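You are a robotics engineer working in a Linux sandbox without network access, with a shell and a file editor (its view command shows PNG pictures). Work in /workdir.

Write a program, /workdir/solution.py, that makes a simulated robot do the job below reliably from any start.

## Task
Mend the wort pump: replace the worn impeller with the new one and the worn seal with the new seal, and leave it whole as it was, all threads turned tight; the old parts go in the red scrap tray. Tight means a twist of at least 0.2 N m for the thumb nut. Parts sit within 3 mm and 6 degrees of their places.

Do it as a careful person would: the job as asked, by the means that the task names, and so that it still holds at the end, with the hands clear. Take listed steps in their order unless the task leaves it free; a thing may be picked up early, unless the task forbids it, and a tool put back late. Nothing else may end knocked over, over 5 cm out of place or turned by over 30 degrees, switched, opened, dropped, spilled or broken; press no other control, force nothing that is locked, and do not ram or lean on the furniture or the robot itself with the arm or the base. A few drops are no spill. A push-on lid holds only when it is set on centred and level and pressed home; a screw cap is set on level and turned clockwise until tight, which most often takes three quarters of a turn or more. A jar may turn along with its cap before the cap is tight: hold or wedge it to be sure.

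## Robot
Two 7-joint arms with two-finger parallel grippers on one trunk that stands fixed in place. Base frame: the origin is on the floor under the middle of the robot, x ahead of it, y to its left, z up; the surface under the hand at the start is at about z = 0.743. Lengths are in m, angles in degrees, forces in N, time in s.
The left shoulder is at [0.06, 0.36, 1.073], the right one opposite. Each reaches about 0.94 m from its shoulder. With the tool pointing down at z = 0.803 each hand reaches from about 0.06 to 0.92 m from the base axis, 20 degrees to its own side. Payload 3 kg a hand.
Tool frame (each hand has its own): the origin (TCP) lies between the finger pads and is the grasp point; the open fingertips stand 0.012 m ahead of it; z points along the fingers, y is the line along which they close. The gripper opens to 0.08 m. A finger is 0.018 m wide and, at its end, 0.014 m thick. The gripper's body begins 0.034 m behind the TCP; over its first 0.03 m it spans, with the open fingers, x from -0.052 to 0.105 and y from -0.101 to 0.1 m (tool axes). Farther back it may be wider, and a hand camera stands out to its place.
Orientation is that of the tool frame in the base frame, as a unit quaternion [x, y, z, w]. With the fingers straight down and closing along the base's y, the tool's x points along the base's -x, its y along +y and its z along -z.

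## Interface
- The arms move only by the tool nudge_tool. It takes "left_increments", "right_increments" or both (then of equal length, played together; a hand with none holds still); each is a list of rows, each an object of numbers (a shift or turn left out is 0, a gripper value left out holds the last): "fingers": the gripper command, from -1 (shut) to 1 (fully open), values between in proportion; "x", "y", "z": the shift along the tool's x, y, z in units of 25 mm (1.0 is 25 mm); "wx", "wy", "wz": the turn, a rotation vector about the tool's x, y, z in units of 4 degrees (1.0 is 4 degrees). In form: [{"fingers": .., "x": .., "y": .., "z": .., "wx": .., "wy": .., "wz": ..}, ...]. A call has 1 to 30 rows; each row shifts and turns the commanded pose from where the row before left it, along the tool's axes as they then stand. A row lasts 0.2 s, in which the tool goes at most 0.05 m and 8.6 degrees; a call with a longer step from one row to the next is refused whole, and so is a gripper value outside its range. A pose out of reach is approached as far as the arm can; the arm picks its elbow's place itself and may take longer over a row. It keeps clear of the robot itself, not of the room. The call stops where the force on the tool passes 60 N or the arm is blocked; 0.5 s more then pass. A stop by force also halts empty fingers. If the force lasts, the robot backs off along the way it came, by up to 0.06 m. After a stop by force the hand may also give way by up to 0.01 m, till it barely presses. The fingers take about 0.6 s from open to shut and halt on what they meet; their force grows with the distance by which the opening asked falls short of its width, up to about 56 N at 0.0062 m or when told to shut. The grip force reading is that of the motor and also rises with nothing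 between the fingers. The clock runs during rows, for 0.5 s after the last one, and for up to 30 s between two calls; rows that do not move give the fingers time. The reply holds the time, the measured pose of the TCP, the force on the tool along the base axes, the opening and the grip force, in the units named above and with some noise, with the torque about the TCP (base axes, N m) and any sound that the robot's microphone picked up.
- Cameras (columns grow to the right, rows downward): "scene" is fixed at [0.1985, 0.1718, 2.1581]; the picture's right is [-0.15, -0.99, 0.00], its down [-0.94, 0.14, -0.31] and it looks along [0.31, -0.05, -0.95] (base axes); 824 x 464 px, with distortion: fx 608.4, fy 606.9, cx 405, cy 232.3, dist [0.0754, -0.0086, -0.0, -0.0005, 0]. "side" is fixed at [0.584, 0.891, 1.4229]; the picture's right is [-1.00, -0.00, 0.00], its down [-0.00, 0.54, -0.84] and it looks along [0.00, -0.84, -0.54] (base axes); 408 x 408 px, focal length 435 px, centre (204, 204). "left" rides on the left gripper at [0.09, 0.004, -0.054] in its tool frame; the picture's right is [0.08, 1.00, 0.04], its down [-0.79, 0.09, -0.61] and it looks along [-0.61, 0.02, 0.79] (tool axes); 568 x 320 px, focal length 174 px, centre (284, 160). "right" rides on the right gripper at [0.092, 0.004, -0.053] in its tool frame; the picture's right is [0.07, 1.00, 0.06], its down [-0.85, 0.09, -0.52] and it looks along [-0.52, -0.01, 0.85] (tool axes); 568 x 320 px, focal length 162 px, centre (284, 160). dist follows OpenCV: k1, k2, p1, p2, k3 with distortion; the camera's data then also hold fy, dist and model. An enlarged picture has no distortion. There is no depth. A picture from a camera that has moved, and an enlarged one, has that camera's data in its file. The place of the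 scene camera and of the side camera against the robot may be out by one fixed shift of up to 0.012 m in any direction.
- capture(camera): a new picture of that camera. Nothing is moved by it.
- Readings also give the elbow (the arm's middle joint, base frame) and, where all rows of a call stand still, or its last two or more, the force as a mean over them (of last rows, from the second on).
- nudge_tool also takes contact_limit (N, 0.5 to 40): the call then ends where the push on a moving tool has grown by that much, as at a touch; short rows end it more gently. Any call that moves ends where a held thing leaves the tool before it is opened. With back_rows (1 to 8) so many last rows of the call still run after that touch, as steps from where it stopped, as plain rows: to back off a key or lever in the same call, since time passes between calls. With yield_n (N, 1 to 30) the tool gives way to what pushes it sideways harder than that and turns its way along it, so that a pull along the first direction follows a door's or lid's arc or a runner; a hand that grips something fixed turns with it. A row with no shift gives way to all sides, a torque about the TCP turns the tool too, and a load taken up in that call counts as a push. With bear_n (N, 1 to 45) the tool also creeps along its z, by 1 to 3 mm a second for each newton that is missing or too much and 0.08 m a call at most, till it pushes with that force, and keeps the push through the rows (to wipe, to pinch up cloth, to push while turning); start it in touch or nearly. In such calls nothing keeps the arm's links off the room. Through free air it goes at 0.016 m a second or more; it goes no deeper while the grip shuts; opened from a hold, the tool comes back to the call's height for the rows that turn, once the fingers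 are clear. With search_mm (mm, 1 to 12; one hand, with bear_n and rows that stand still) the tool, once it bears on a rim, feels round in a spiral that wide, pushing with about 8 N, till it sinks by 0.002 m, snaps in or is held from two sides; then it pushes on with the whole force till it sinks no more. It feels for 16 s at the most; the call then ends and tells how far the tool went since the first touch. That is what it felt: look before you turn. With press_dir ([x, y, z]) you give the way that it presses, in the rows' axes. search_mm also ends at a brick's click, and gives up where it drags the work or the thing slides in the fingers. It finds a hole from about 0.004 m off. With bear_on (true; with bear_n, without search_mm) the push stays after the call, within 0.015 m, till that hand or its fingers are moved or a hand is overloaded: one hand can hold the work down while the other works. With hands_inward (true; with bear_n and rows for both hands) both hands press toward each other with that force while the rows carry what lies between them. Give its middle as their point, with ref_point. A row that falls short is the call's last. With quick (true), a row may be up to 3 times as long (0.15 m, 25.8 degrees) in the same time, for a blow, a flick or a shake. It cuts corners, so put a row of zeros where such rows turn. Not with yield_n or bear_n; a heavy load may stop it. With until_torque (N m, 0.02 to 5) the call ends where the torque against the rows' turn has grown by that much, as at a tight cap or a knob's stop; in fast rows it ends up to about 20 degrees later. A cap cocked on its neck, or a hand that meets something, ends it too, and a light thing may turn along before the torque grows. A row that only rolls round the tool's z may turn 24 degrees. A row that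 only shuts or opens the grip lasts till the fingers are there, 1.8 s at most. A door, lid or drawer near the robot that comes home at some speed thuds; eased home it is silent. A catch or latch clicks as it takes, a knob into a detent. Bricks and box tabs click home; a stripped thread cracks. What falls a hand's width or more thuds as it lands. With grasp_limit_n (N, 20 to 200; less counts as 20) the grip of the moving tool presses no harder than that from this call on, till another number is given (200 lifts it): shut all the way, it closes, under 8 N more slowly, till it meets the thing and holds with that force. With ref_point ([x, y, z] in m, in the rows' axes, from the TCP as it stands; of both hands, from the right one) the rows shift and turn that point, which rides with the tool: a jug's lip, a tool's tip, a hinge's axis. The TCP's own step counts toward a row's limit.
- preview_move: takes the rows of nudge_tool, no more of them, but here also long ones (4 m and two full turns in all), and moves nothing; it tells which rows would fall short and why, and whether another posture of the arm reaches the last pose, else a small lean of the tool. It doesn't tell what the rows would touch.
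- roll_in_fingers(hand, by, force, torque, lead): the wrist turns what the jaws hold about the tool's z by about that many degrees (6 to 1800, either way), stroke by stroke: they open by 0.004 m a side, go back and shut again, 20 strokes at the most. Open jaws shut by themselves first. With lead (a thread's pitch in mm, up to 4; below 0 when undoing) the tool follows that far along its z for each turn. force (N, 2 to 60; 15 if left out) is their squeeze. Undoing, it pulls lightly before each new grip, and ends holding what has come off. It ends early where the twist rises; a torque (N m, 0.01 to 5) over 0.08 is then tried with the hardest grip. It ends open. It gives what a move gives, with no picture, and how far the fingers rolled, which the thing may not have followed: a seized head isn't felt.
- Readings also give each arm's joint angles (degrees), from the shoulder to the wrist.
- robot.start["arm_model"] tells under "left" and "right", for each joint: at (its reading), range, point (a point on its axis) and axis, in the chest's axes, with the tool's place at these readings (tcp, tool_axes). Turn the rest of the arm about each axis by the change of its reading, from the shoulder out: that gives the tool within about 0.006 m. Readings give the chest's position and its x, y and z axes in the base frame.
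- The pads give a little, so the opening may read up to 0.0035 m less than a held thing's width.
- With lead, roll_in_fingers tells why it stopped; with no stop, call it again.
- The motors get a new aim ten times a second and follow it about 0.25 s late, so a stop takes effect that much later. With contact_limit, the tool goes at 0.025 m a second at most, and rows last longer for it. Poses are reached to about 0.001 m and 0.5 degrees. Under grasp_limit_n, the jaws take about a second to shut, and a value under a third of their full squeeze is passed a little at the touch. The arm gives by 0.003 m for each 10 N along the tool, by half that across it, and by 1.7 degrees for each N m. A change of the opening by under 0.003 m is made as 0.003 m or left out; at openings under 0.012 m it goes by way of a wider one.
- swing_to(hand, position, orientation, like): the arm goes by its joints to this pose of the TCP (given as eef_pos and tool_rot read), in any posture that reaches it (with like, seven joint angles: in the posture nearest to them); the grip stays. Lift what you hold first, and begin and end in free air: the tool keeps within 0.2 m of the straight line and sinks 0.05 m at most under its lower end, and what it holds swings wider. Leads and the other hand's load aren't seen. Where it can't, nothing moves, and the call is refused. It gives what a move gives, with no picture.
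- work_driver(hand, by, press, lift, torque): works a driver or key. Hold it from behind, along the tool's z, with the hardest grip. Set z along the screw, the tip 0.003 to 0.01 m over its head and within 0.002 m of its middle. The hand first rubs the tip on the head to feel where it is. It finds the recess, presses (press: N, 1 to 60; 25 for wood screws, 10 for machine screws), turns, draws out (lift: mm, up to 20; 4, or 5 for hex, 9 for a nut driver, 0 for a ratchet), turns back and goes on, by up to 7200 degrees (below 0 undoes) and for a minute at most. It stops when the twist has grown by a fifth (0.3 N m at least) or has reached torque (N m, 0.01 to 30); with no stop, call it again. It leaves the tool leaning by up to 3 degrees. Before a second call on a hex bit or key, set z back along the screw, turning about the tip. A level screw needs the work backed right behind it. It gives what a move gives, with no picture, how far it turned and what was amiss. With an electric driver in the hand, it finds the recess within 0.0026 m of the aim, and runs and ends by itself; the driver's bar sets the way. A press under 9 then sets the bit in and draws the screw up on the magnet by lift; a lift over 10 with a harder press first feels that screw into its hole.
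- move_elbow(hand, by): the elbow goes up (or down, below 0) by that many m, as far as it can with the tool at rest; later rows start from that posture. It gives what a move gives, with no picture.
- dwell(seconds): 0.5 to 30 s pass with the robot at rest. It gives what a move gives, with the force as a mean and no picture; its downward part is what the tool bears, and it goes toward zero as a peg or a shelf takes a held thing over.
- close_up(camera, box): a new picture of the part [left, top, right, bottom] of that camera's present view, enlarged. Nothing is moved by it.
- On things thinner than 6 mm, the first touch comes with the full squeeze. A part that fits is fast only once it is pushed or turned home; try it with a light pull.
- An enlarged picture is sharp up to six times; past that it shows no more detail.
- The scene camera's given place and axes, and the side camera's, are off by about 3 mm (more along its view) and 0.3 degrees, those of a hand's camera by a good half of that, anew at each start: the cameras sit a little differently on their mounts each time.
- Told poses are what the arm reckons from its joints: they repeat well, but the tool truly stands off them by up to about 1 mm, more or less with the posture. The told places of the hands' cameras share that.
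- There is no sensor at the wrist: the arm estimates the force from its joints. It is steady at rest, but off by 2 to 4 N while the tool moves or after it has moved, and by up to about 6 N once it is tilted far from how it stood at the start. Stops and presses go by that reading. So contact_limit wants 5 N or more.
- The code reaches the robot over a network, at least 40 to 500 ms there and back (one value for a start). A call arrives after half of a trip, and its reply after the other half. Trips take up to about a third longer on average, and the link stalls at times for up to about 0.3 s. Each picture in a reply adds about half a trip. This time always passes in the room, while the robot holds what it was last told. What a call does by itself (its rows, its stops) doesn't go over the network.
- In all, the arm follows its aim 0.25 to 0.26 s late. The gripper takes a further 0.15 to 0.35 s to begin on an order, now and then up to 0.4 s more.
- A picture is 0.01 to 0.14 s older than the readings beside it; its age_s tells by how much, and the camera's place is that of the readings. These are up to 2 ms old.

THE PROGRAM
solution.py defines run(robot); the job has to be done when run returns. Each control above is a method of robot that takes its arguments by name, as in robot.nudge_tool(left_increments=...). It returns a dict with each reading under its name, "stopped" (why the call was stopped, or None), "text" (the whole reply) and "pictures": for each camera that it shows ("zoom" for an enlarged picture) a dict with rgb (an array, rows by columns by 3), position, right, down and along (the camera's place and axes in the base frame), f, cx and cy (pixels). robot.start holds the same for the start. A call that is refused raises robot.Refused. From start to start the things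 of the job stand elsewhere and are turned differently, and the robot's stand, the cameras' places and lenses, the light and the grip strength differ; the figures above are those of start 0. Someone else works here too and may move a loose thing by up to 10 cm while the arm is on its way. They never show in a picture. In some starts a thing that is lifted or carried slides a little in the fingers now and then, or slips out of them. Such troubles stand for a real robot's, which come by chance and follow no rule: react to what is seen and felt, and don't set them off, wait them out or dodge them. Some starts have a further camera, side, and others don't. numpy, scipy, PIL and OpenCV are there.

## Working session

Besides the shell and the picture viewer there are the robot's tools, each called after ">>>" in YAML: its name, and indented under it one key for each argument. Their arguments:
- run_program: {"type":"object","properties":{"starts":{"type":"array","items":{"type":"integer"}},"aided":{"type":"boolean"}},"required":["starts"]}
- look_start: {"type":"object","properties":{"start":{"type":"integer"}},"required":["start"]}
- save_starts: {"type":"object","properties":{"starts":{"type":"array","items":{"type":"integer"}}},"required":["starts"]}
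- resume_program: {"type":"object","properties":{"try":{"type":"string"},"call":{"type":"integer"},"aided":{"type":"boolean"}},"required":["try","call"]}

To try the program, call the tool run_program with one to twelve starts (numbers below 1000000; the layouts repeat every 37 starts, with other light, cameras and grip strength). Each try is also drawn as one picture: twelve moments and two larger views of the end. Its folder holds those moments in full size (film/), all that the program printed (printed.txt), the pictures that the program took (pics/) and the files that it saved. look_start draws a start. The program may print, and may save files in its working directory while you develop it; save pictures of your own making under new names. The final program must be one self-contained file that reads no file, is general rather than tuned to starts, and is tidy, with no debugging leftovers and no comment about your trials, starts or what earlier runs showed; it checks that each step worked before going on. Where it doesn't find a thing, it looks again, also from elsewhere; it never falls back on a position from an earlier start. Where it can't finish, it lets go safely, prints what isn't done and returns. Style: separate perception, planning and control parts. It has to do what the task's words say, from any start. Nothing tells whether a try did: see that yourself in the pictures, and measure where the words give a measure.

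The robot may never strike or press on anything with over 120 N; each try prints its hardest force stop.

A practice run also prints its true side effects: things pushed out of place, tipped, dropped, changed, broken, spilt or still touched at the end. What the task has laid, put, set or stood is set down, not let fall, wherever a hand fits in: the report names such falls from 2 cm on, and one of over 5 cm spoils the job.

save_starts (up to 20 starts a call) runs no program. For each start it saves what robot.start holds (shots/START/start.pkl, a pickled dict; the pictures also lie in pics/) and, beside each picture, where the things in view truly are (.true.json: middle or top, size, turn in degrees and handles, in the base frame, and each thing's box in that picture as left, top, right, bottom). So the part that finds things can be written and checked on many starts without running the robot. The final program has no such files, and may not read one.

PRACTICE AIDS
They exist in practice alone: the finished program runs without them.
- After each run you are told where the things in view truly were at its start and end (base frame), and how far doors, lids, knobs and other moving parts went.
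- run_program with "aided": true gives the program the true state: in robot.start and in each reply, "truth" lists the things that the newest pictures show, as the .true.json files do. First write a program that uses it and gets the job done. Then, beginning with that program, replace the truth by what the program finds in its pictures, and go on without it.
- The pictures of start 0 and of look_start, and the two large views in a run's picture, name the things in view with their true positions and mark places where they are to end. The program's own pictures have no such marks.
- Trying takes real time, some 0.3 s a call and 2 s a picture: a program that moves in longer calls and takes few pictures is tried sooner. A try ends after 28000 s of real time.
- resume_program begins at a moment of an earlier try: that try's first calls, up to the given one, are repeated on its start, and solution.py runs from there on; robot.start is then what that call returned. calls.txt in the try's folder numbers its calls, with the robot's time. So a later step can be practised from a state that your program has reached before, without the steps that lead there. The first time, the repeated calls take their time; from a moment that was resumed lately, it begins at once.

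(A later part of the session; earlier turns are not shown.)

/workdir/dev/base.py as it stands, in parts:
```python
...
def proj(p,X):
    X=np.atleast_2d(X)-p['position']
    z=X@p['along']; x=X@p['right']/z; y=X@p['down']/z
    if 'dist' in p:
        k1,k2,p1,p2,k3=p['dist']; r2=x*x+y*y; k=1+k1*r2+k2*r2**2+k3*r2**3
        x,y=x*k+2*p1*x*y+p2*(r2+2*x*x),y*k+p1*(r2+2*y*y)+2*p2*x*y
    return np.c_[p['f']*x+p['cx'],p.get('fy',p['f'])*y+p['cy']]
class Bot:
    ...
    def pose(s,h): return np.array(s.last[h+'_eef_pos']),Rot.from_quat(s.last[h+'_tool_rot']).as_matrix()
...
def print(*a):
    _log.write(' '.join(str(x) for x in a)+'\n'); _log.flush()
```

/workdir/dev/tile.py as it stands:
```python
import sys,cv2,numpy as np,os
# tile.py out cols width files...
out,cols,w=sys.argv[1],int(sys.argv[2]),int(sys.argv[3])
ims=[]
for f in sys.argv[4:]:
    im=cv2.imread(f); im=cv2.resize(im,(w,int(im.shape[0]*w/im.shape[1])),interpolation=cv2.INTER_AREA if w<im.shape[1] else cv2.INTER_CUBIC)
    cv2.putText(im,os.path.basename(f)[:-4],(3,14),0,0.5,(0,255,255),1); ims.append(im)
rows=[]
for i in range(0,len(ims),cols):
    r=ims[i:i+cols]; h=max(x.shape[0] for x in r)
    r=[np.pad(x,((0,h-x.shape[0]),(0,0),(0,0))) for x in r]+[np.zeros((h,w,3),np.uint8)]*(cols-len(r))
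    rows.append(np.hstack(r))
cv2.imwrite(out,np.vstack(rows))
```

```bash
cd /workdir && python - <<'EOF'
import pickle,numpy as np
np.set_printoptions(suppress=True,precision=2,linewidth=200)
P=np.array([[*(p:=pickle.load(open(f'shots/{s}/start.pkl','rb'))['pictures']['scene'])['position'],*p['along'],p['f']] for s in list(range(37))+[41,58,68,78]])
print(P.min(0),P.max(0)); print(P[[4,37,40]])
EOF
python dev/tile.py view/a.png 3 600 shots/{4,14,21,27,30,31,41,58,68}/pics/000_scene.png
```

```text
[  0.19  -0.35   1.75  -0.21  -0.38  -1.   466.4 ] [  0.79   0.36   2.21   0.36   0.34  -0.92 652.3 ]
[[  0.54  -0.08   1.82   0.23   0.05  -0.97 645.8 ]
 [  0.6    0.03   1.81   0.09  -0.11  -0.99 466.4 ]
 [  0.64   0.28   1.75   0.07  -0.38  -0.92 620.6 ]]
```

View /workdir/view/a.png

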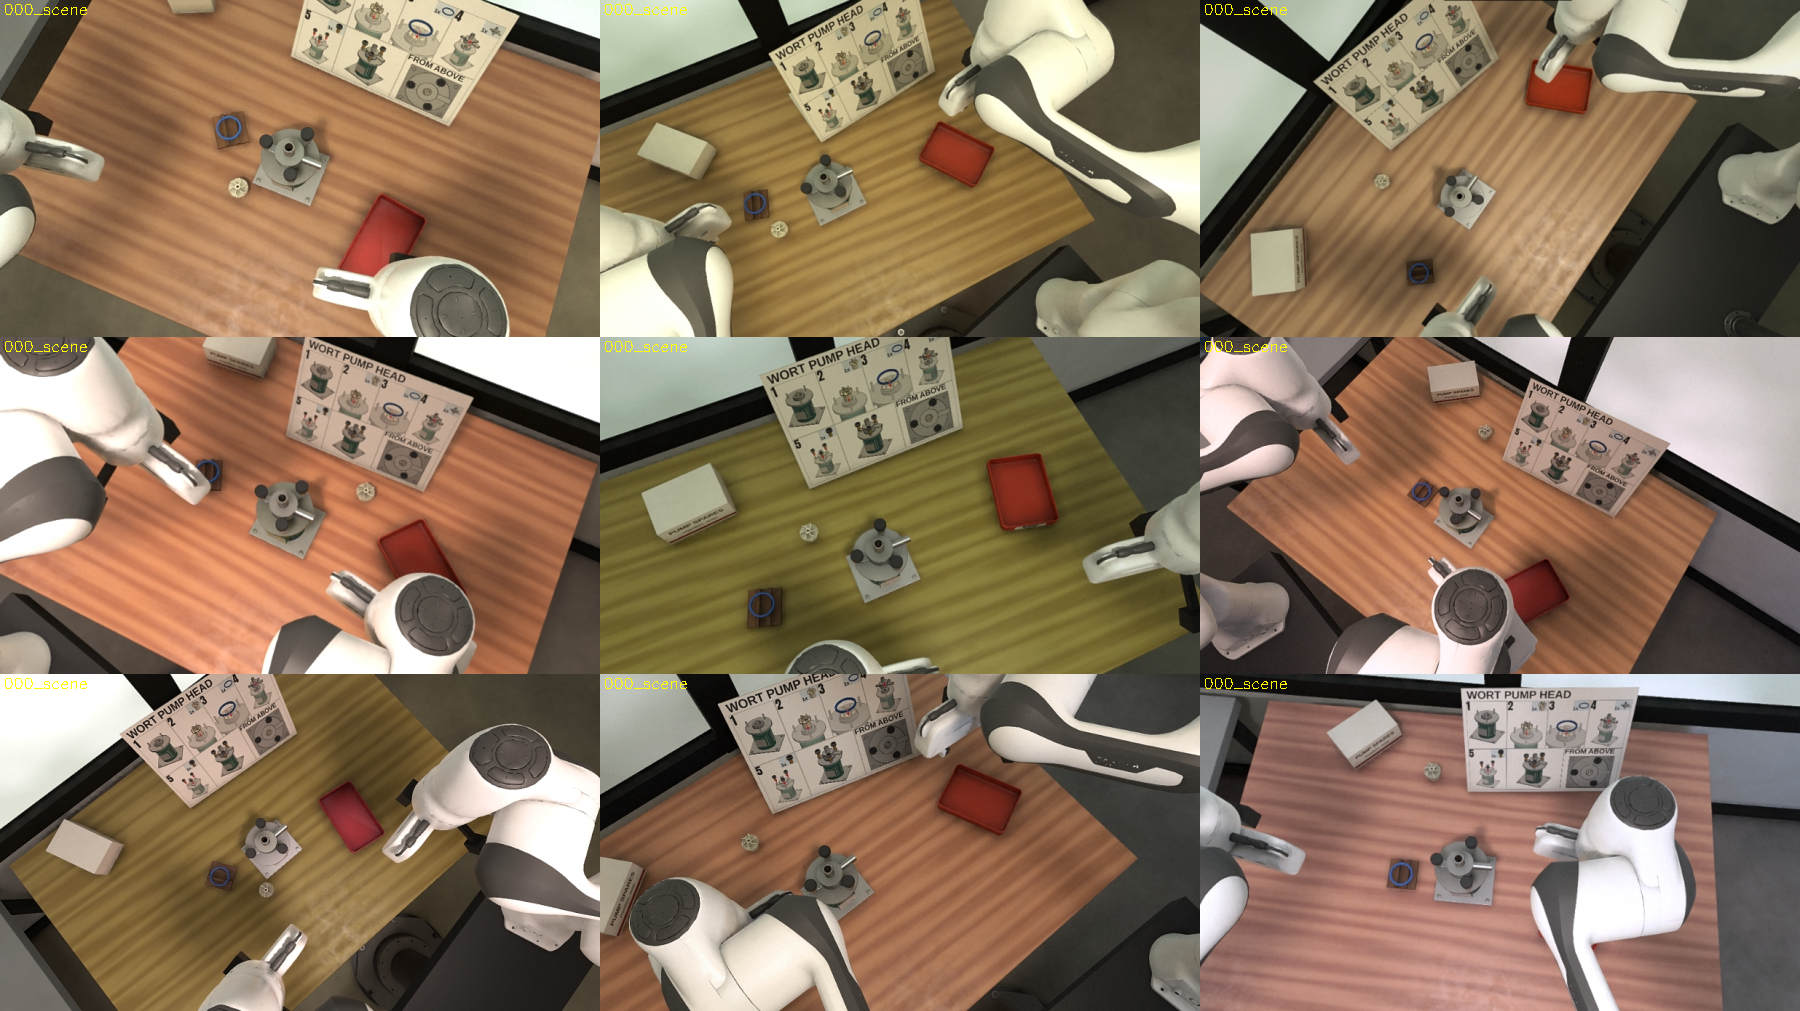

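>>> save_starts:
  starts: [100,101,102,103,104,105,106,107,108,109,110,111,112,113,114,115,116,117,118,119]

```text
shots/100: start.pkl, pics/000_scene.true.json, pics/000_right.true.json, pics/000_left.true.json, pics/000_side.true.json
shots/101: start.pkl, pics/000_scene.true.json, pics/000_right.true.json, pics/000_left.true.json, pics/000_side.true.json
shots/102: start.pkl, pics/000_scene.true.json, pics/000_right.true.json, pics/000_left.true.json, pics/000_side.true.json
shots/103: start.pkl, pics/000_scene.true.json, pics/000_right.true.json, pics/000_left.true.json, pics/000_side.true.json
shots/104: start.pkl, pics/000_scene.true.json, pics/000_right.true.json, pics/000_left.true.json, pics/000_side.true.json
shots/105: start.pkl, pics/000_scene.true.json, pics/000_right.true.json, pics/000_left.true.json, pics/000_side.true.json
shots/106: start.pkl, pics/000_scene.true.json, pics/000_right.true.json, pics/000_left.true.json, pics/000_side.true.json
shots/107: start.pkl, pics/000_scene.true.json, pics/000_right.true.json, pics/000_left.true.json, pics/000_side.true.json
shots/108: start.pkl, pics/000_scene.true.json, pics/000_right.true.json, pics/000_left.true.json, pics/000_side.true.json
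shots/109: start.pkl, pics/000_scene.true.json, pics/000_right.true.json, pics/000_left.true.json, pics/000_side.true.json
shots/110: start.pkl, pics/000_scene.true.json, pics/000_right.true.json, pics/000_left.true.json, pics/000_side.true.json
shots/111: start.pkl, pics/000_scene.true.json, pics/000_right.true.json, pics/000_left.true.json, pics/000_side.true.json
shots/112: start.pkl, pics/000_scene.true.json, pics/000_right.true.json, pics/000_left.true.json, pics/000_side.true.json
shots/113: start.pkl, pics/000_scene.true.json, pics/000_right.true.json, pics/000_left.true.json, pics/000_side.true.json
shots/114: start.pkl, pics/000_scene.true.json, pics/000_right.true.json, pics/000_left.true.json, pics/000_side.true.json
shots/115: start.pkl, pics/000_scene.true.json, pics/000_right.true.json, pics/000_left.true.json, pics/000_side.true.json
shots/116: start.pkl, pics/000_scene.true.json, pics/000_right.true.json, pics/000_left.true.json, pics/000_side.true.json
shots/117: start.pkl, pics/000_scene.true.json, pics/000_right.true.json, pics/000_left.true.json, pics/000_side.true.json
shots/118: start.pkl, pics/000_scene.true.json, pics/000_right.true.json, pics/000_left.true.json, pics/000_side.true.json
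shots/119: start.pkl, pics/000_scene.true.json, pics/000_right.true.json, pics/000_left.true.json, pics/000_side.true.json
```

>>> save_starts:
  starts: [120,121,122,123,124,125,126,127,128,129,130,131,132,133,134,135,136,137,138,139]

```text
shots/120: start.pkl, pics/000_scene.true.json, pics/000_right.true.json, pics/000_left.true.json, pics/000_side.true.json
shots/121: start.pkl, pics/000_scene.true.json, pics/000_right.true.json, pics/000_left.true.json, pics/000_side.true.json
shots/122: start.pkl, pics/000_scene.true.json, pics/000_right.true.json, pics/000_left.true.json, pics/000_side.true.json
shots/123: start.pkl, pics/000_scene.true.json, pics/000_right.true.json, pics/000_left.true.json, pics/000_side.true.json
shots/124: start.pkl, pics/000_scene.true.json, pics/000_right.true.json, pics/000_left.true.json, pics/000_side.true.json
shots/125: start.pkl, pics/000_scene.true.json, pics/000_right.true.json, pics/000_left.true.json, pics/000_side.true.json
shots/126: start.pkl, pics/000_scene.true.json, pics/000_right.true.json, pics/000_left.true.json, pics/000_side.true.json
shots/127: start.pkl, pics/000_scene.true.json, pics/000_right.true.json, pics/000_left.true.json, pics/000_side.true.json
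shots/128: start.pkl, pics/000_scene.true.json, pics/000_right.true.json, pics/000_left.true.json, pics/000_side.true.json
shots/129: start.pkl, pics/000_scene.true.json, pics/000_right.true.json, pics/000_left.true.json, pics/000_side.true.json
shots/130: start.pkl, pics/000_scene.true.json, pics/000_right.true.json, pics/000_left.true.json, pics/000_side.true.json
shots/131: start.pkl, pics/000_scene.true.json, pics/000_right.true.json, pics/000_left.true.json, pics/000_side.true.json
shots/132: start.pkl, pics/000_scene.true.json, pics/000_right.true.json, pics/000_left.true.json, pics/000_side.true.json
shots/133: start.pkl, pics/000_scene.true.json, pics/000_right.true.json, pics/000_left.true.json, pics/000_side.true.json
shots/134: start.pkl, pics/000_scene.true.json, pics/000_right.true.json, pics/000_left.true.json, pics/000_side.true.json
shots/135: start.pkl, pics/000_scene.true.json, pics/000_right.true.json, pics/000_left.true.json, pics/000_side.true.json
shots/136: start.pkl, pics/000_scene.true.json, pics/000_right.true.json, pics/000_left.true.json, pics/000_side.true.json
shots/137: start.pkl, pics/000_scene.true.json, pics/000_right.true.json, pics/000_left.true.json, pics/000_side.true.json
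shots/138: start.pkl, pics/000_scene.true.json, pics/000_right.true.json, pics/000_left.true.json, pics/000_side.true.json
shots/139: start.pkl, pics/000_scene.true.json, pics/000_right.true.json, pics/000_left.true.json, pics/000_side.true.json
```

```bash
cd /workdir && mkdir -p src && cat > src/1_head.py <<'EOF'
"""Mend the wort pump: new impeller and seal in, worn ones in the scrap tray, cover back on and nuts tight.

The file has four parts: perception (pictures to places), planning (places to hand poses),
control (hand poses to robot calls) and the job, which strings them together and checks each step.
Lengths are in m and angles in degrees, in the robot's base frame.
"""
from collections import namedtuple
from dataclasses import dataclass

import cv2
import numpy as np
from scipy import ndimage
from scipy.optimize import least_squares
from scipy.spatial.transform import Rotation

# The pump and its parts at scale 1. The scale is measured; *_Z are heights over the pump's foot.
FLANGE_R, FLANGE_Z = 0.063, 0.1295
SEAT_Z, SPIGOT_R, SPIGOT_Z = 0.1343, 0.0247, 0.143
PIN_R, PIN_Z = 0.003, 0.156
STUD_CIRCLE, STUD_ANGLES, STUD_Z = 0.0514, (180, 65, -65), 0.160
SEAL_R, SEAL_WALL = 0.030, 0.005
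IMPELLER_R, IMPELLER_H, IMPELLER_Z = 0.0226, 0.043, 0.157
INLET_R, COVER_H, COVER_Z = 0.0115, 0.0665, 0.2058
KNOB_R, NUT_H, NUT_SEATED_Z, NUT_ENTERED_Z = 0.0136, 0.0412, 0.189, 0.195
PITCH = 0.001

# The surroundings, which do not scale.
ROUGH_TABLE_Z = 0.743
REST_H, TRAY_FLOOR, TRAY_H = 0.016, 0.005, 0.033

FINGERTIP = 0.012      # how far the fingertips stand ahead of the TCP
SIDES = ('left', 'right')
UP = np.array([0.0, 0.0, 1.0])

# A hand pose: the TCP, the turn about the vertical and the lean about the fingers' closing line.
Pose = namedtuple('Pose', 'pos yaw lean')


class Trouble(Exception):
    """A step did not work."""


class Slipped(Trouble):
    """The held part has left the fingers."""


def heading(angle):
    """Level unit vectors at these angles from the x axis."""
    angle = np.radians(angle)
    return np.stack([np.cos(angle), np.sin(angle), np.zeros_like(angle)], axis=-1)


def bearing(vector):
    return float(np.degrees(np.arctan2(vector[1], vector[0])))


def wrap(angle, period=360):
    return (angle + period / 2) % period - period / 2


def at(point, z):
    """The point at height z over or under this one."""
    return np.array([point[0], point[1], z])


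def apart(a, b):
    """Level distance."""
    return float(np.hypot(a[0] - b[0], a[1] - b[1]))


def tool_axes(yaw, lean):
    return Rotation.from_euler('ZY', [yaw, -lean], degrees=True).as_matrix() @ np.diag([-1.0, 1.0, -1.0])


def raised(pose, by):
    return pose._replace(pos=pose.pos + by * UP)


EOF
cat > dev/t_col.py <<'EOF'
import sys,pickle,glob,os; sys.path.insert(0,'dev')
from reach import things
import numpy as np,cv2
exec(open('dev/base.py').read().split('class Bot')[0])
S=sorted(int(os.path.basename(p)) for p in glob.glob('shots/*'))
ims=[];noside=0
for s in S:
    d=pickle.load(open(f'shots/{s}/start.pkl','rb')); p=d['pictures']['scene']; noside+='side' not in d['pictures']
    X,Y=np.meshgrid(np.arange(1.35,0.2,-0.005),np.arange(1.1,-0.8,-0.005),indexing='ij')
    uv=proj(p,np.stack([X,Y,X*0+0.743],-1).reshape(-1,3)).reshape(*X.shape,2).astype('f4')
    im=cv2.remap(cv2.GaussianBlur(p['rgb'],(0,0),1),uv,None,1); ims.append(im[...,::-1])
print(noside,len(S))
ims=ims[-40:]
cv2.imwrite('view/a.png',np.vstack([np.hstack(ims[i:i+5]) for i in range(0,40,5)]))
EOF
python dev/t_col.py
```

```text
0 81
```

View /workdir/view/a.png

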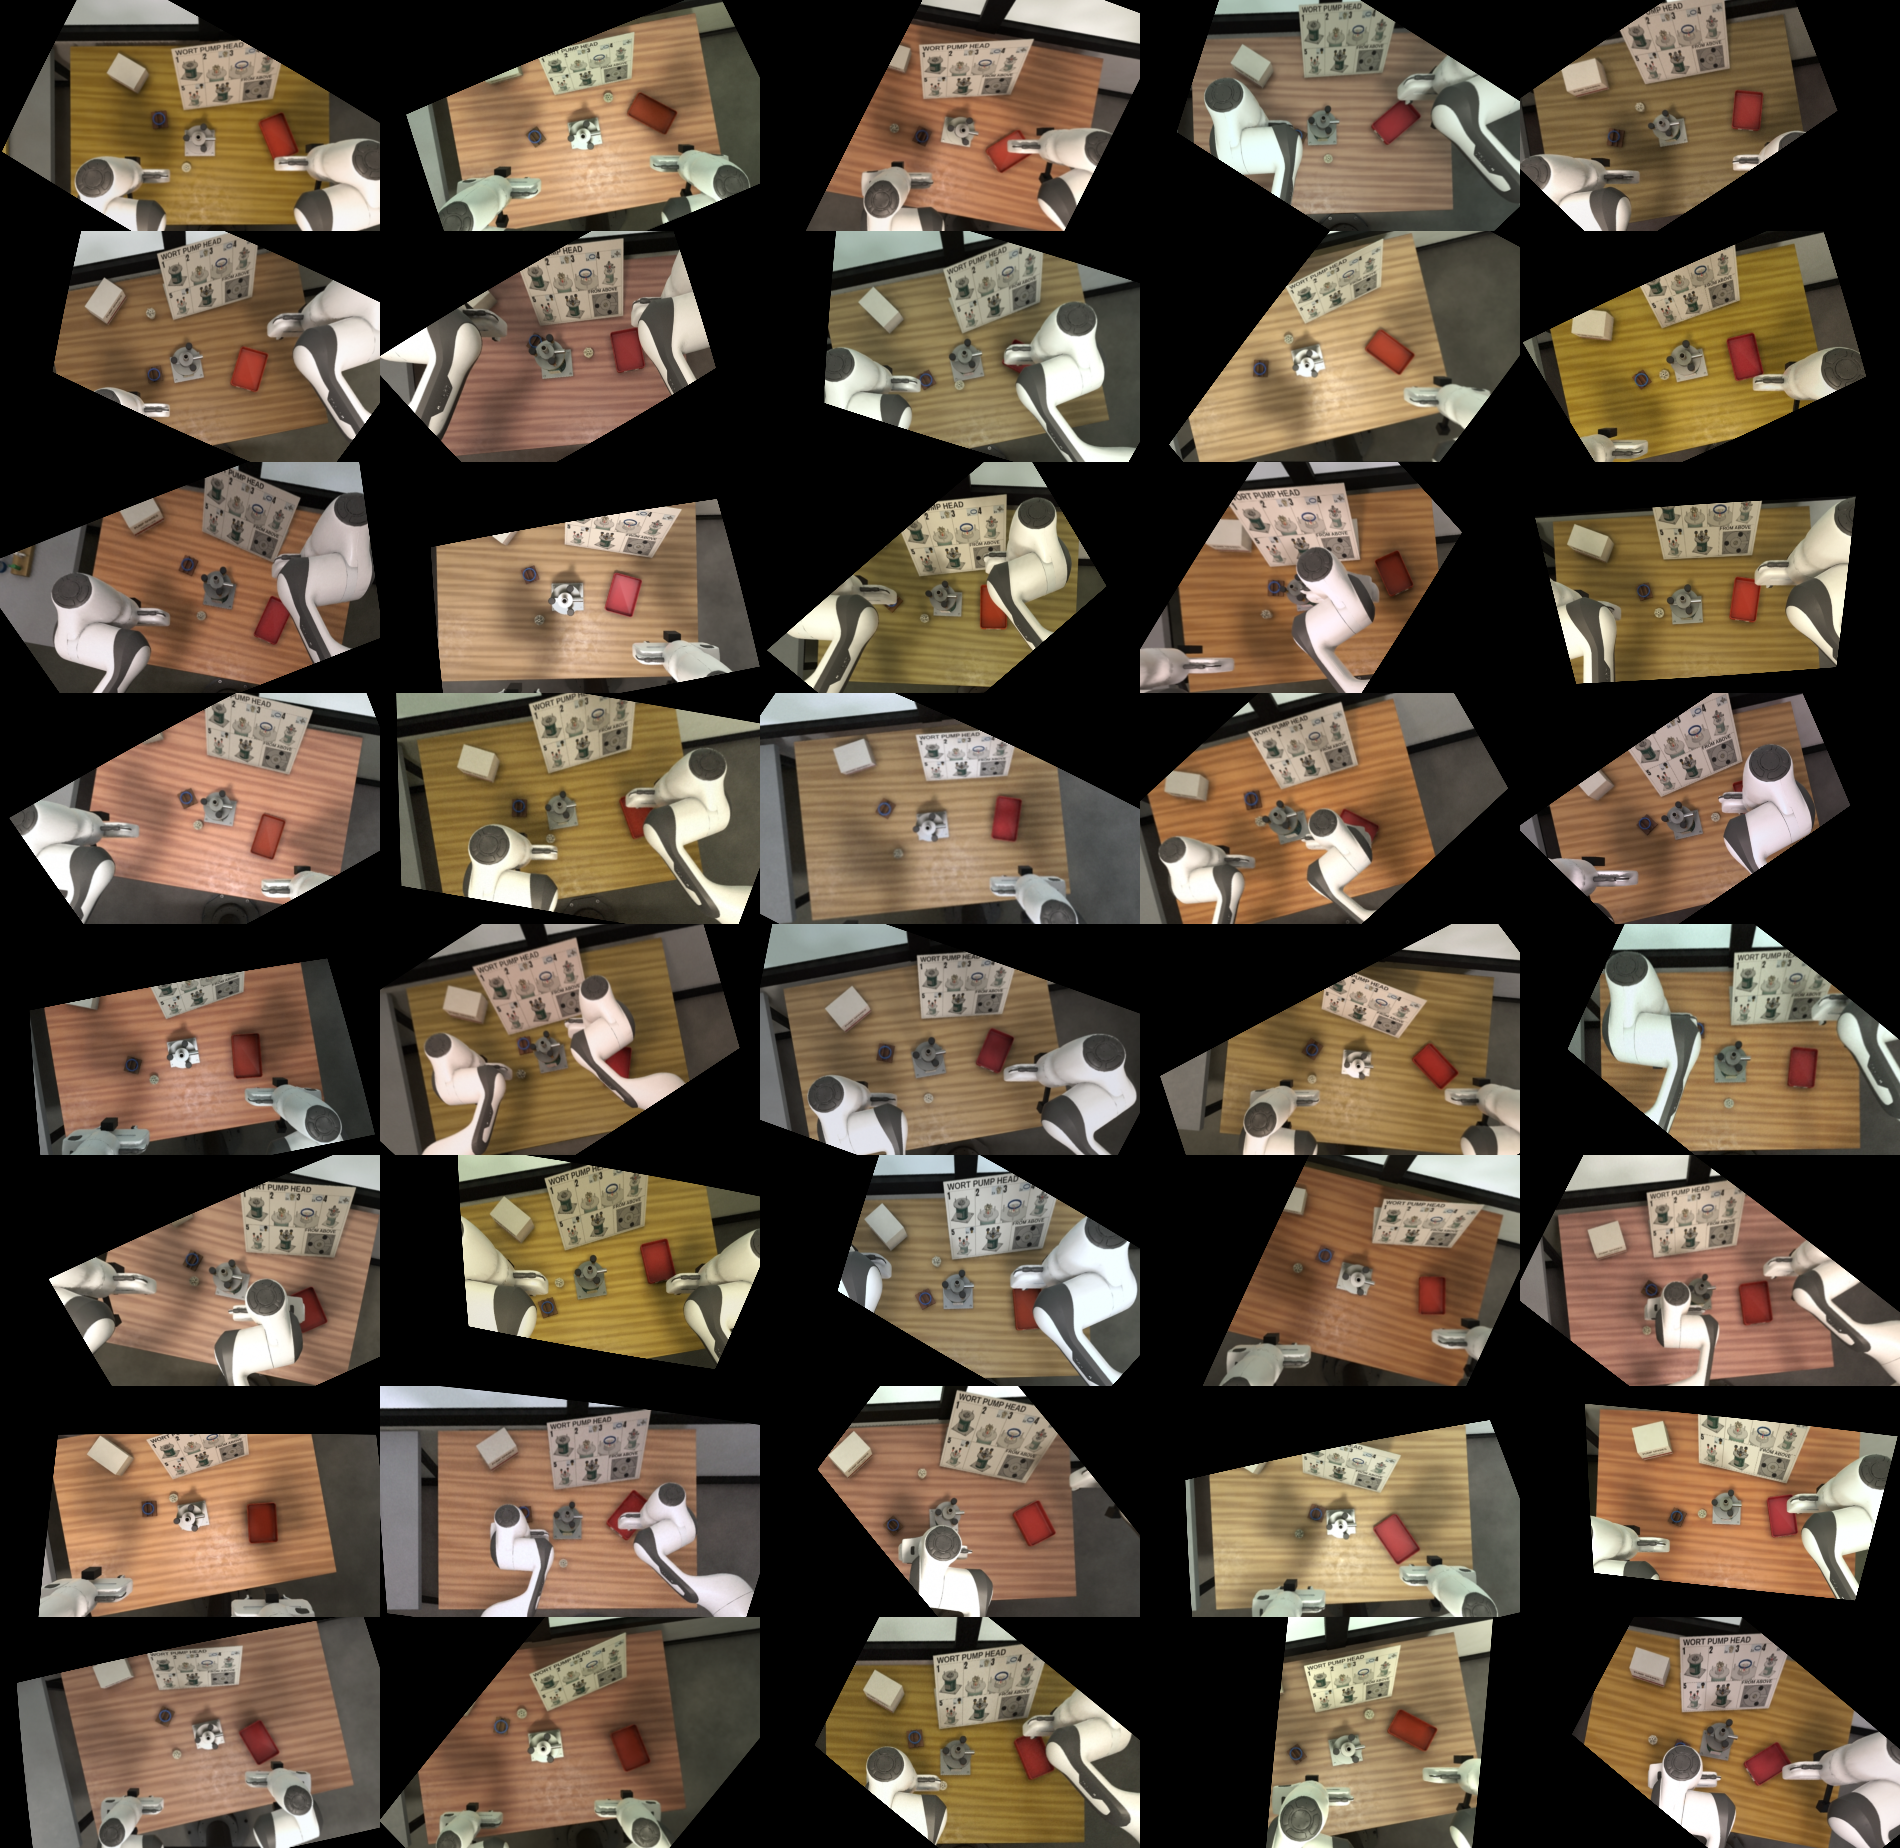

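```bash
cd /workdir && ls && cat src/1_head.py && cat dev/base.py dev/base2.py
```

```text
dev
pics
runs
shots
solution.py
src
start0
view
"""Mend the wort pump: new impeller and seal in, worn ones in the scrap tray, cover back on and nuts tight.

The file has four parts: perception (pictures to places), planning (places to hand poses),
control (hand poses to robot calls) and the job, which strings them together and checks each step.
Lengths are in m and angles in degrees, in the robot's base frame.
"""
from collections import namedtuple
from dataclasses import dataclass

import cv2
import numpy as np
from scipy import ndimage
from scipy.optimize import least_squares
from scipy.spatial.transform import Rotation

# The pump and its parts at scale 1. The scale is measured; *_Z are heights over the pump's foot.
FLANGE_R, FLANGE_Z = 0.063, 0.1295
SEAT_Z, SPIGOT_R, SPIGOT_Z = 0.1343, 0.0247, 0.143
PIN_R, PIN_Z = 0.003, 0.156
STUD_CIRCLE, STUD_ANGLES, STUD_Z = 0.0514, (180, 65, -65), 0.160
SEAL_R, SEAL_WALL = 0.030, 0.005
IMPELLER_R, IMPELLER_H, IMPELLER_Z = 0.0226, 0.043, 0.157
INLET_R, COVER_H, COVER_Z = 0.0115, 0.0665, 0.2058
KNOB_R, NUT_H, NUT_SEATED_Z, NUT_ENTERED_Z = 0.0136, 0.0412, 0.189, 0.195
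PITCH = 0.001

# The surroundings, which do not scale.
ROUGH_TABLE_Z = 0.743
REST_H, TRAY_FLOOR, TRAY_H = 0.016, 0.005, 0.033

FINGERTIP = 0.012      # how far the fingertips stand ahead of the TCP
SIDES = ('left', 'right')
UP = np.array([0.0, 0.0, 1.0])

# A hand pose: the TCP, the turn about the vertical and the lean about the fingers' closing line.
Pose = namedtuple('Pose', 'pos yaw lean')


class Trouble(Exception):
    """A step did not work."""


class Slipped(Trouble):
    """The held part has left the fingers."""


def heading(angle):
    """Level unit vectors at these angles from the x axis."""
    angle = np.radians(angle)
    return np.stack([np.cos(angle), np.sin(angle), np.zeros_like(angle)], axis=-1)


def bearing(vector):
    return float(np.degrees(np.arctan2(vector[1], vector[0])))


def wrap(angle, period=360):
    return (angle + period / 2) % period - period / 2


def at(point, z):
    """The point at height z over or under this one."""
    return np.array([point[0], point[1], z])


def apart(a, b):
    """Level distance."""
    return float(np.hypot(a[0] - b[0], a[1] - b[1]))


def tool_axes(yaw, lean):
    return Rotation.from_euler('ZY', [yaw, -lean], degrees=True).as_matrix() @ np.diag([-1.0, 1.0, -1.0])


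def raised(pose, by):
    return pose._replace(pos=pose.pos + by * UP)


import numpy as np, cv2, pickle, time
from scipy.spatial.transform import Rotation as Rot
DOWN=np.diag([-1.,1.,-1.])
def rz(d): return Rot.from_euler('z',d,degrees=True).as_matrix()
def ry(d): return Rot.from_euler('y',d,degrees=True).as_matrix()
def rx(d): return Rot.from_euler('x',d,degrees=True).as_matrix()
def down(yaw): return rz(yaw)@DOWN
def proj(p,X):
    X=np.atleast_2d(X)-p['position']
    z=X@p['along']; x=X@p['right']/z; y=X@p['down']/z
    if 'dist' in p:
        k1,k2,p1,p2,k3=p['dist']; r2=x*x+y*y; k=1+k1*r2+k2*r2**2+k3*r2**3
        x,y=x*k+2*p1*x*y+p2*(r2+2*x*x),y*k+p1*(r2+2*y*y)+2*p2*x*y
    return np.c_[p['f']*x+p['cx'],p.get('fy',p['f'])*y+p['cy']]
class Bot:
    def __init__(s,robot):
        s.r=robot; s.last=robot.start; s.T={}; s.note(robot.start); s.n=0
    def note(s,rep):
        if 'left_eef_pos' in rep: s.last=rep
        tr=rep.get('truth')
        if tr:
            if isinstance(tr,dict): tr=tr.get('things',[])
            new={}
            for t in tr: new.setdefault(t['name'],[]).append(t)
            s.T.update(new)
        return rep
    def pose(s,h): return np.array(s.last[h+'_eef_pos']),Rot.from_quat(s.last[h+'_tool_rot']).as_matrix()
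    def st(s,h,tag=''):
        l=s.last; p,R=s.pose(h)
        e=Rot.from_matrix(R@DOWN).as_euler('xyz',degrees=True)
        print(f"[{tag}] t={l['clock']} p={p} e={e.round(2)} F={l[h+'_ft_force']} T={l[h+'_torque']} w={l[h+'_width']} g={l[h+'_gripper_force']} stop={l['stopped']}")
    def rows(s,h,rows,**k):
        return s.note(s.r.nudge_tool(**{h+'_increments':rows},**k))
    def move(s,h,P=None,R=None,step=0.04,turn=8,hold=0,fingers=None,**k):
        p0,R0=s.pose(h)
        P=p0 if P is None else np.array(P,float); R=R0 if R is None else R
        rv=Rot.from_matrix(R0.T@R).as_rotvec(degrees=True)
        n=max(1,int(np.ceil(max(np.linalg.norm(P-p0)/step,np.linalg.norm(rv)/turn))))
        rows=[];Rc=R0;dR=Rot.from_rotvec(rv/n,degrees=True).as_matrix()
        for i in range(n):
            d=Rc.T@(P-p0)/n/0.025; w=rv/n/4
            rows.append(dict(x=float(d[0]),y=float(d[1]),z=float(d[2]),wx=float(w[0]),wy=float(w[1]),wz=float(w[2]))); Rc=Rc@dR
        if fingers is not None: rows[0]['fingers']=fingers
        rows+=[{'x':0.}]*hold
        for i in range(0,len(rows),30):
            rep=s.rows(h,rows[i:i+30],**k)
            if rep['stopped']: print('STOP',rep['stopped']); break
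        return rep
    def grip(s,h,w,**k):
        return s.rows(h,[{'fingers':float(np.clip(w/0.04-1,-1,1))}],**k)
    def cap(s,c): return s.note(s.r.capture(camera=c))['pictures'][c]
    def zoom(s,c,box): return s.note(s.r.close_up(camera=c,box=[int(round(b)) for b in box]))['pictures']['zoom']
    def zoom_at(s,c,pic,X,r):
        u=proj(pic,X)[0]; h=r*pic['f']/((np.array(X)-pic['position'])@pic['along'])
        H,W=pic['rgb'].shape[:2]
        return s.zoom(c,[max(0,u[0]-h),max(0,u[1]-h),min(W,u[0]+h),min(H,u[1]+h)])
def short(rep):
    return [l for l in rep['text'].split('\n') if not l.startswith(('right_','chest','left_','clock','left joints','right joints'))]
def fw(w): return float(np.clip(w/0.04-1,-1,1))
def tr(b,name):
    for t in b.T[name]: print('     ',name,t['centre'],t['size'],t['yaw'],t['tilt'],t['foot_top_z'])
np.set_printoptions(suppress=True,precision=4)
_log=open('log.txt','w')
def print(*a):
    _log.write(' '.join(str(x) for x in a)+'\n'); _log.flush()
from collections import namedtuple
Pose=namedtuple('Pose','pos yaw lean')
def tool_axes(yaw,lean=0.): return rz(yaw)@ry(-lean)@DOWN
class Arm:
    def __init__(s,b,side):
        s.b=b; s.side=side; s.yaw=0.; s.n=1; s.reaim()
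        q=b.last[side+'_joint angles']; az=np.degrees(np.arctan2(s.pos[1]-(0.36 if side=='left' else -0.36),s.pos[0]-0.06))
        s.yaw=az+(q[6] if side=='left' else -q[6]); s.reaim()
    def rd(s,n): return s.b.last[s.side+'_'+n]
    pos=property(lambda s:np.array(s.rd('eef_pos')))
    rot=property(lambda s:Rot.from_quat(s.rd('tool_rot')).as_matrix())
    width=property(lambda s:s.rd('width'))
    force=property(lambda s:np.array(s.rd('ft_force')))
    def reaim(s):
        s.aim,s.aim_rot=s.pos,s.rot
        y=np.degrees(np.arctan2(-s.aim_rot[0,1],s.aim_rot[1,1]))
        s.yaw=y+360*np.round((s.yaw-y)/360); s.lean=np.degrees(np.arcsin(-s.aim_rot[2,0]))
        if abs(s.lean)<1: s.lean=0.
    def play(s,poses,fingers=None,hold=0,**k):
        for i in range(0,len(poses),28):
            part=poses[i:i+28]; rows=[]; p0,R0=s.aim,s.aim_rot; first=p0
            for p,yaw,lean in part:
                R=tool_axes(yaw,lean)
                v=np.r_[R0.T@(p-p0)/0.025,Rot.from_matrix(R0.T@R).as_rotvec(degrees=True)/4]
                rows.append({n:round(float(x),6) for n,x in zip(('x','y','z','wx','wy','wz'),v)}); p0,R0=p,R
            if fingers is not None: rows[0]['fingers']=fw(fingers)
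            rep=s.b.rows(s.side,rows+[{'x':0.}]*hold,**k)
            if rep['stopped']:
                if "row's line" in rep['stopped'] and np.allclose(R0,s.aim_rot,atol=1e-3):
                    d=p0-first; s.aim=first+d*((s.pos-first)@d)/(d@d)
                else: s.reaim(); s.n=0
                return rep['stopped']
            s.aim,s.aim_rot,s.yaw,s.lean=p0,R0,yaw,lean
        if np.linalg.norm(s.force)<4.5 and np.linalg.norm(p0-first)>0.01:
            s.n=1 if np.linalg.norm(s.pos-s.aim)>0.002 else min(s.n+1,8)
            s.aim=s.aim+(s.pos-s.aim)/s.n
            s.aim_rot=s.aim_rot@Rot.from_rotvec(Rot.from_matrix(s.aim_rot.T@s.rot).as_rotvec()/s.n).as_matrix()
    def move(s,pos=None,yaw=None,lean=None,step=0.04,turn=8,**k):
        pos=s.aim if pos is None else np.array(pos,float); yaw=s.yaw if yaw is None else yaw; lean=s.lean if lean is None else lean
        n=max(1,int(np.ceil(max(np.linalg.norm(pos-s.aim)/step,np.hypot(yaw-s.yaw,lean-s.lean)/turn))))
        return s.play([Pose(s.aim+(pos-s.aim)*t,s.yaw+(yaw-s.yaw)*t,s.lean+(lean-s.lean)*t) for t in np.arange(1,n+1)/n],**k)
    def z(s,z,**k): return s.move([*s.aim[:2],z],**k)
    def grip(s,w,f=200): return s.b.grip(s.side,w,grasp_limit_n=f)
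    def st(s,tag): s.b.st(s.side,tag+' err=%s'%((s.pos-s.aim)*1000).round(1))
    def hz(s,r=0.05,dz=0.01):
        p=s.b.cap(s.side); return s.b.zoom_at(s.side,p,s.pos-[0,0,dz],r)
def cen(b,n,i=0): return np.array(b.T[n][i]['centre'])
```

```bash
cd /workdir && ls dev runs && cat dev/reach.py && cat shots/0/pics/000_scene.true.json | head -150
```

```text
dev:
base.py
base2.py
e1.py
e10.py
e11.py
e12.py
e13.py
e14.py
e15.py
e16.py
e17.py
e18.py
e19.py
e2.py
e20.py
e3.py
e4.py
e5.py
e6.py
e7.py
e8.py
e9.py
mont.py
pr.sh
reach.py
summ.py
t_col.py
tile.py

runs:
003_start0
004_start0
005_start0
006_start0
007_start0
008_start0
009_start0
010_start0
011_start0
011_start1
011_start11
011_start2
011_start3
011_start9
012_start0
013_start0
014_start0
015_start0
016_start0
017_start0
018_start0
020_start0
021_start0
022_start0
023_start0
024_start0
025_start0
026_start0
027_start0
028_start0
import pickle,json,numpy as np,glob,sys
np.set_printoptions(suppress=True,precision=3)
def things(s):
    T={}
    for f in sorted(glob.glob(f'shots/{s}/pics/*.true.json')):
        n={}
        for x in json.load(open(f))['things']: n.setdefault(x['name'],[]).append(x)
        for k in n:
            if len(n[k])>=len(T.get(k,[])): T[k]=n[k]
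    return T
def lean(p,h,lim=0.715):
    S=np.array([0.06,0.36*h,1.073]); d=np.hypot(*(p[:2]-S[:2])); z=p[2]-S[2]
    for t in range(0,60):
        a=np.radians(t)
        w=np.array([d,z])-0.207*np.array([np.sin(a),-np.cos(a)])-0.088*np.array([np.cos(a),np.sin(a)])
        if np.hypot(*w)<lim: return t
    return 99
if __name__=='__main__':
  for s in list(range(37))+[41,78,58,68]:
    T=things(s); z=T['new impeller'][0]['foot_top_z'][0]
    f=lambda p:'%2d/%2d'%(lean(np.array(p),1),lean(np.array(p),-1))
    c=T['pump cover'][0]['centre']
    print('%2d'%s,'nuts',[f(np.array(n['centre'])+[0,0,0.02]) for n in T['thumb nut']],'pump',f([*T['worn seal'][0]['centre']]) if 'worn seal' in T else f(c),'imp',f([*T['new impeller'][0]['centre'][:2],z+0.043]),'seal',f([*T['new seal'][0]['centre'][:2],z+0.03]),'tray',f([*T['scrap tray'][0]['top'][:2],z+0.04]), c if s in(4,41,78,21,58,31,68) else '',T['new impeller'][0]['centre'] if s in(4,41,78,21,58,31,68) else '',len(pickle.load(open(f'shots/{s}/start.pkl','rb'))['pictures']))
{"time_s": 0.0, "things": [{"name": "new impeller", "centre": [0.571, 0.304, 0.766], "size": [0.048, 0.048, 0.045], "yaw": 157.0, "tilt": 0, "foot_top_z": [0.743, 0.789], "box": [314, 258, 335, 279]}, {"name": "new seal", "centre": [0.792, 0.355, 0.761], "size": [0.063, 0.063, 0.005], "yaw": -165.0, "tilt": 0, "foot_top_z": [0.759, 0.764], "box": [282, 175, 309, 200]}, {"name": "pump cover", "centre": [0.68, 0.163, 0.924], "size": [0.14, 0.118, 0.07], "yaw": -89.0, "tilt": 0, "foot_top_z": [0.889, 0.959], "box": [345, 176, 409, 223]}, {"name": "thumb nut", "centre": [0.729, 0.147, 0.92], "size": [0.029, 0.029, 0.043], "yaw": 138.0, "tilt": 0, "foot_top_z": [0.898, 0.942], "box": [373, 163, 387, 180]}, {"name": "thumb nut", "centre": [0.679, 0.223, 0.92], "size":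 [0.029, 0.029, 0.043], "yaw": -109.0, "tilt": 0, "foot_top_z": [0.899, 0.942], "box": [341, 189, 355, 205]}, {"name": "thumb nut", "centre": [0.632, 0.145, 0.92], "size": [0.029, 0.029, 0.043], "yaw": 109.0, "tilt": 0, "foot_top_z": [0.898, 0.941], "box": [380, 204, 394, 221]}, {"name": "worn seal", "centre": [0.68, 0.169, 0.887], "size": [0.063, 0.063, 0.005], "yaw": -89.0, "tilt": 0, "foot_top_z": [0.884, 0.889]}, {"name": "scrap tray", "top": [0.69, -0.105, 0.748], "size": [0.133, 0.185], "yaw": -106.0}]}
```

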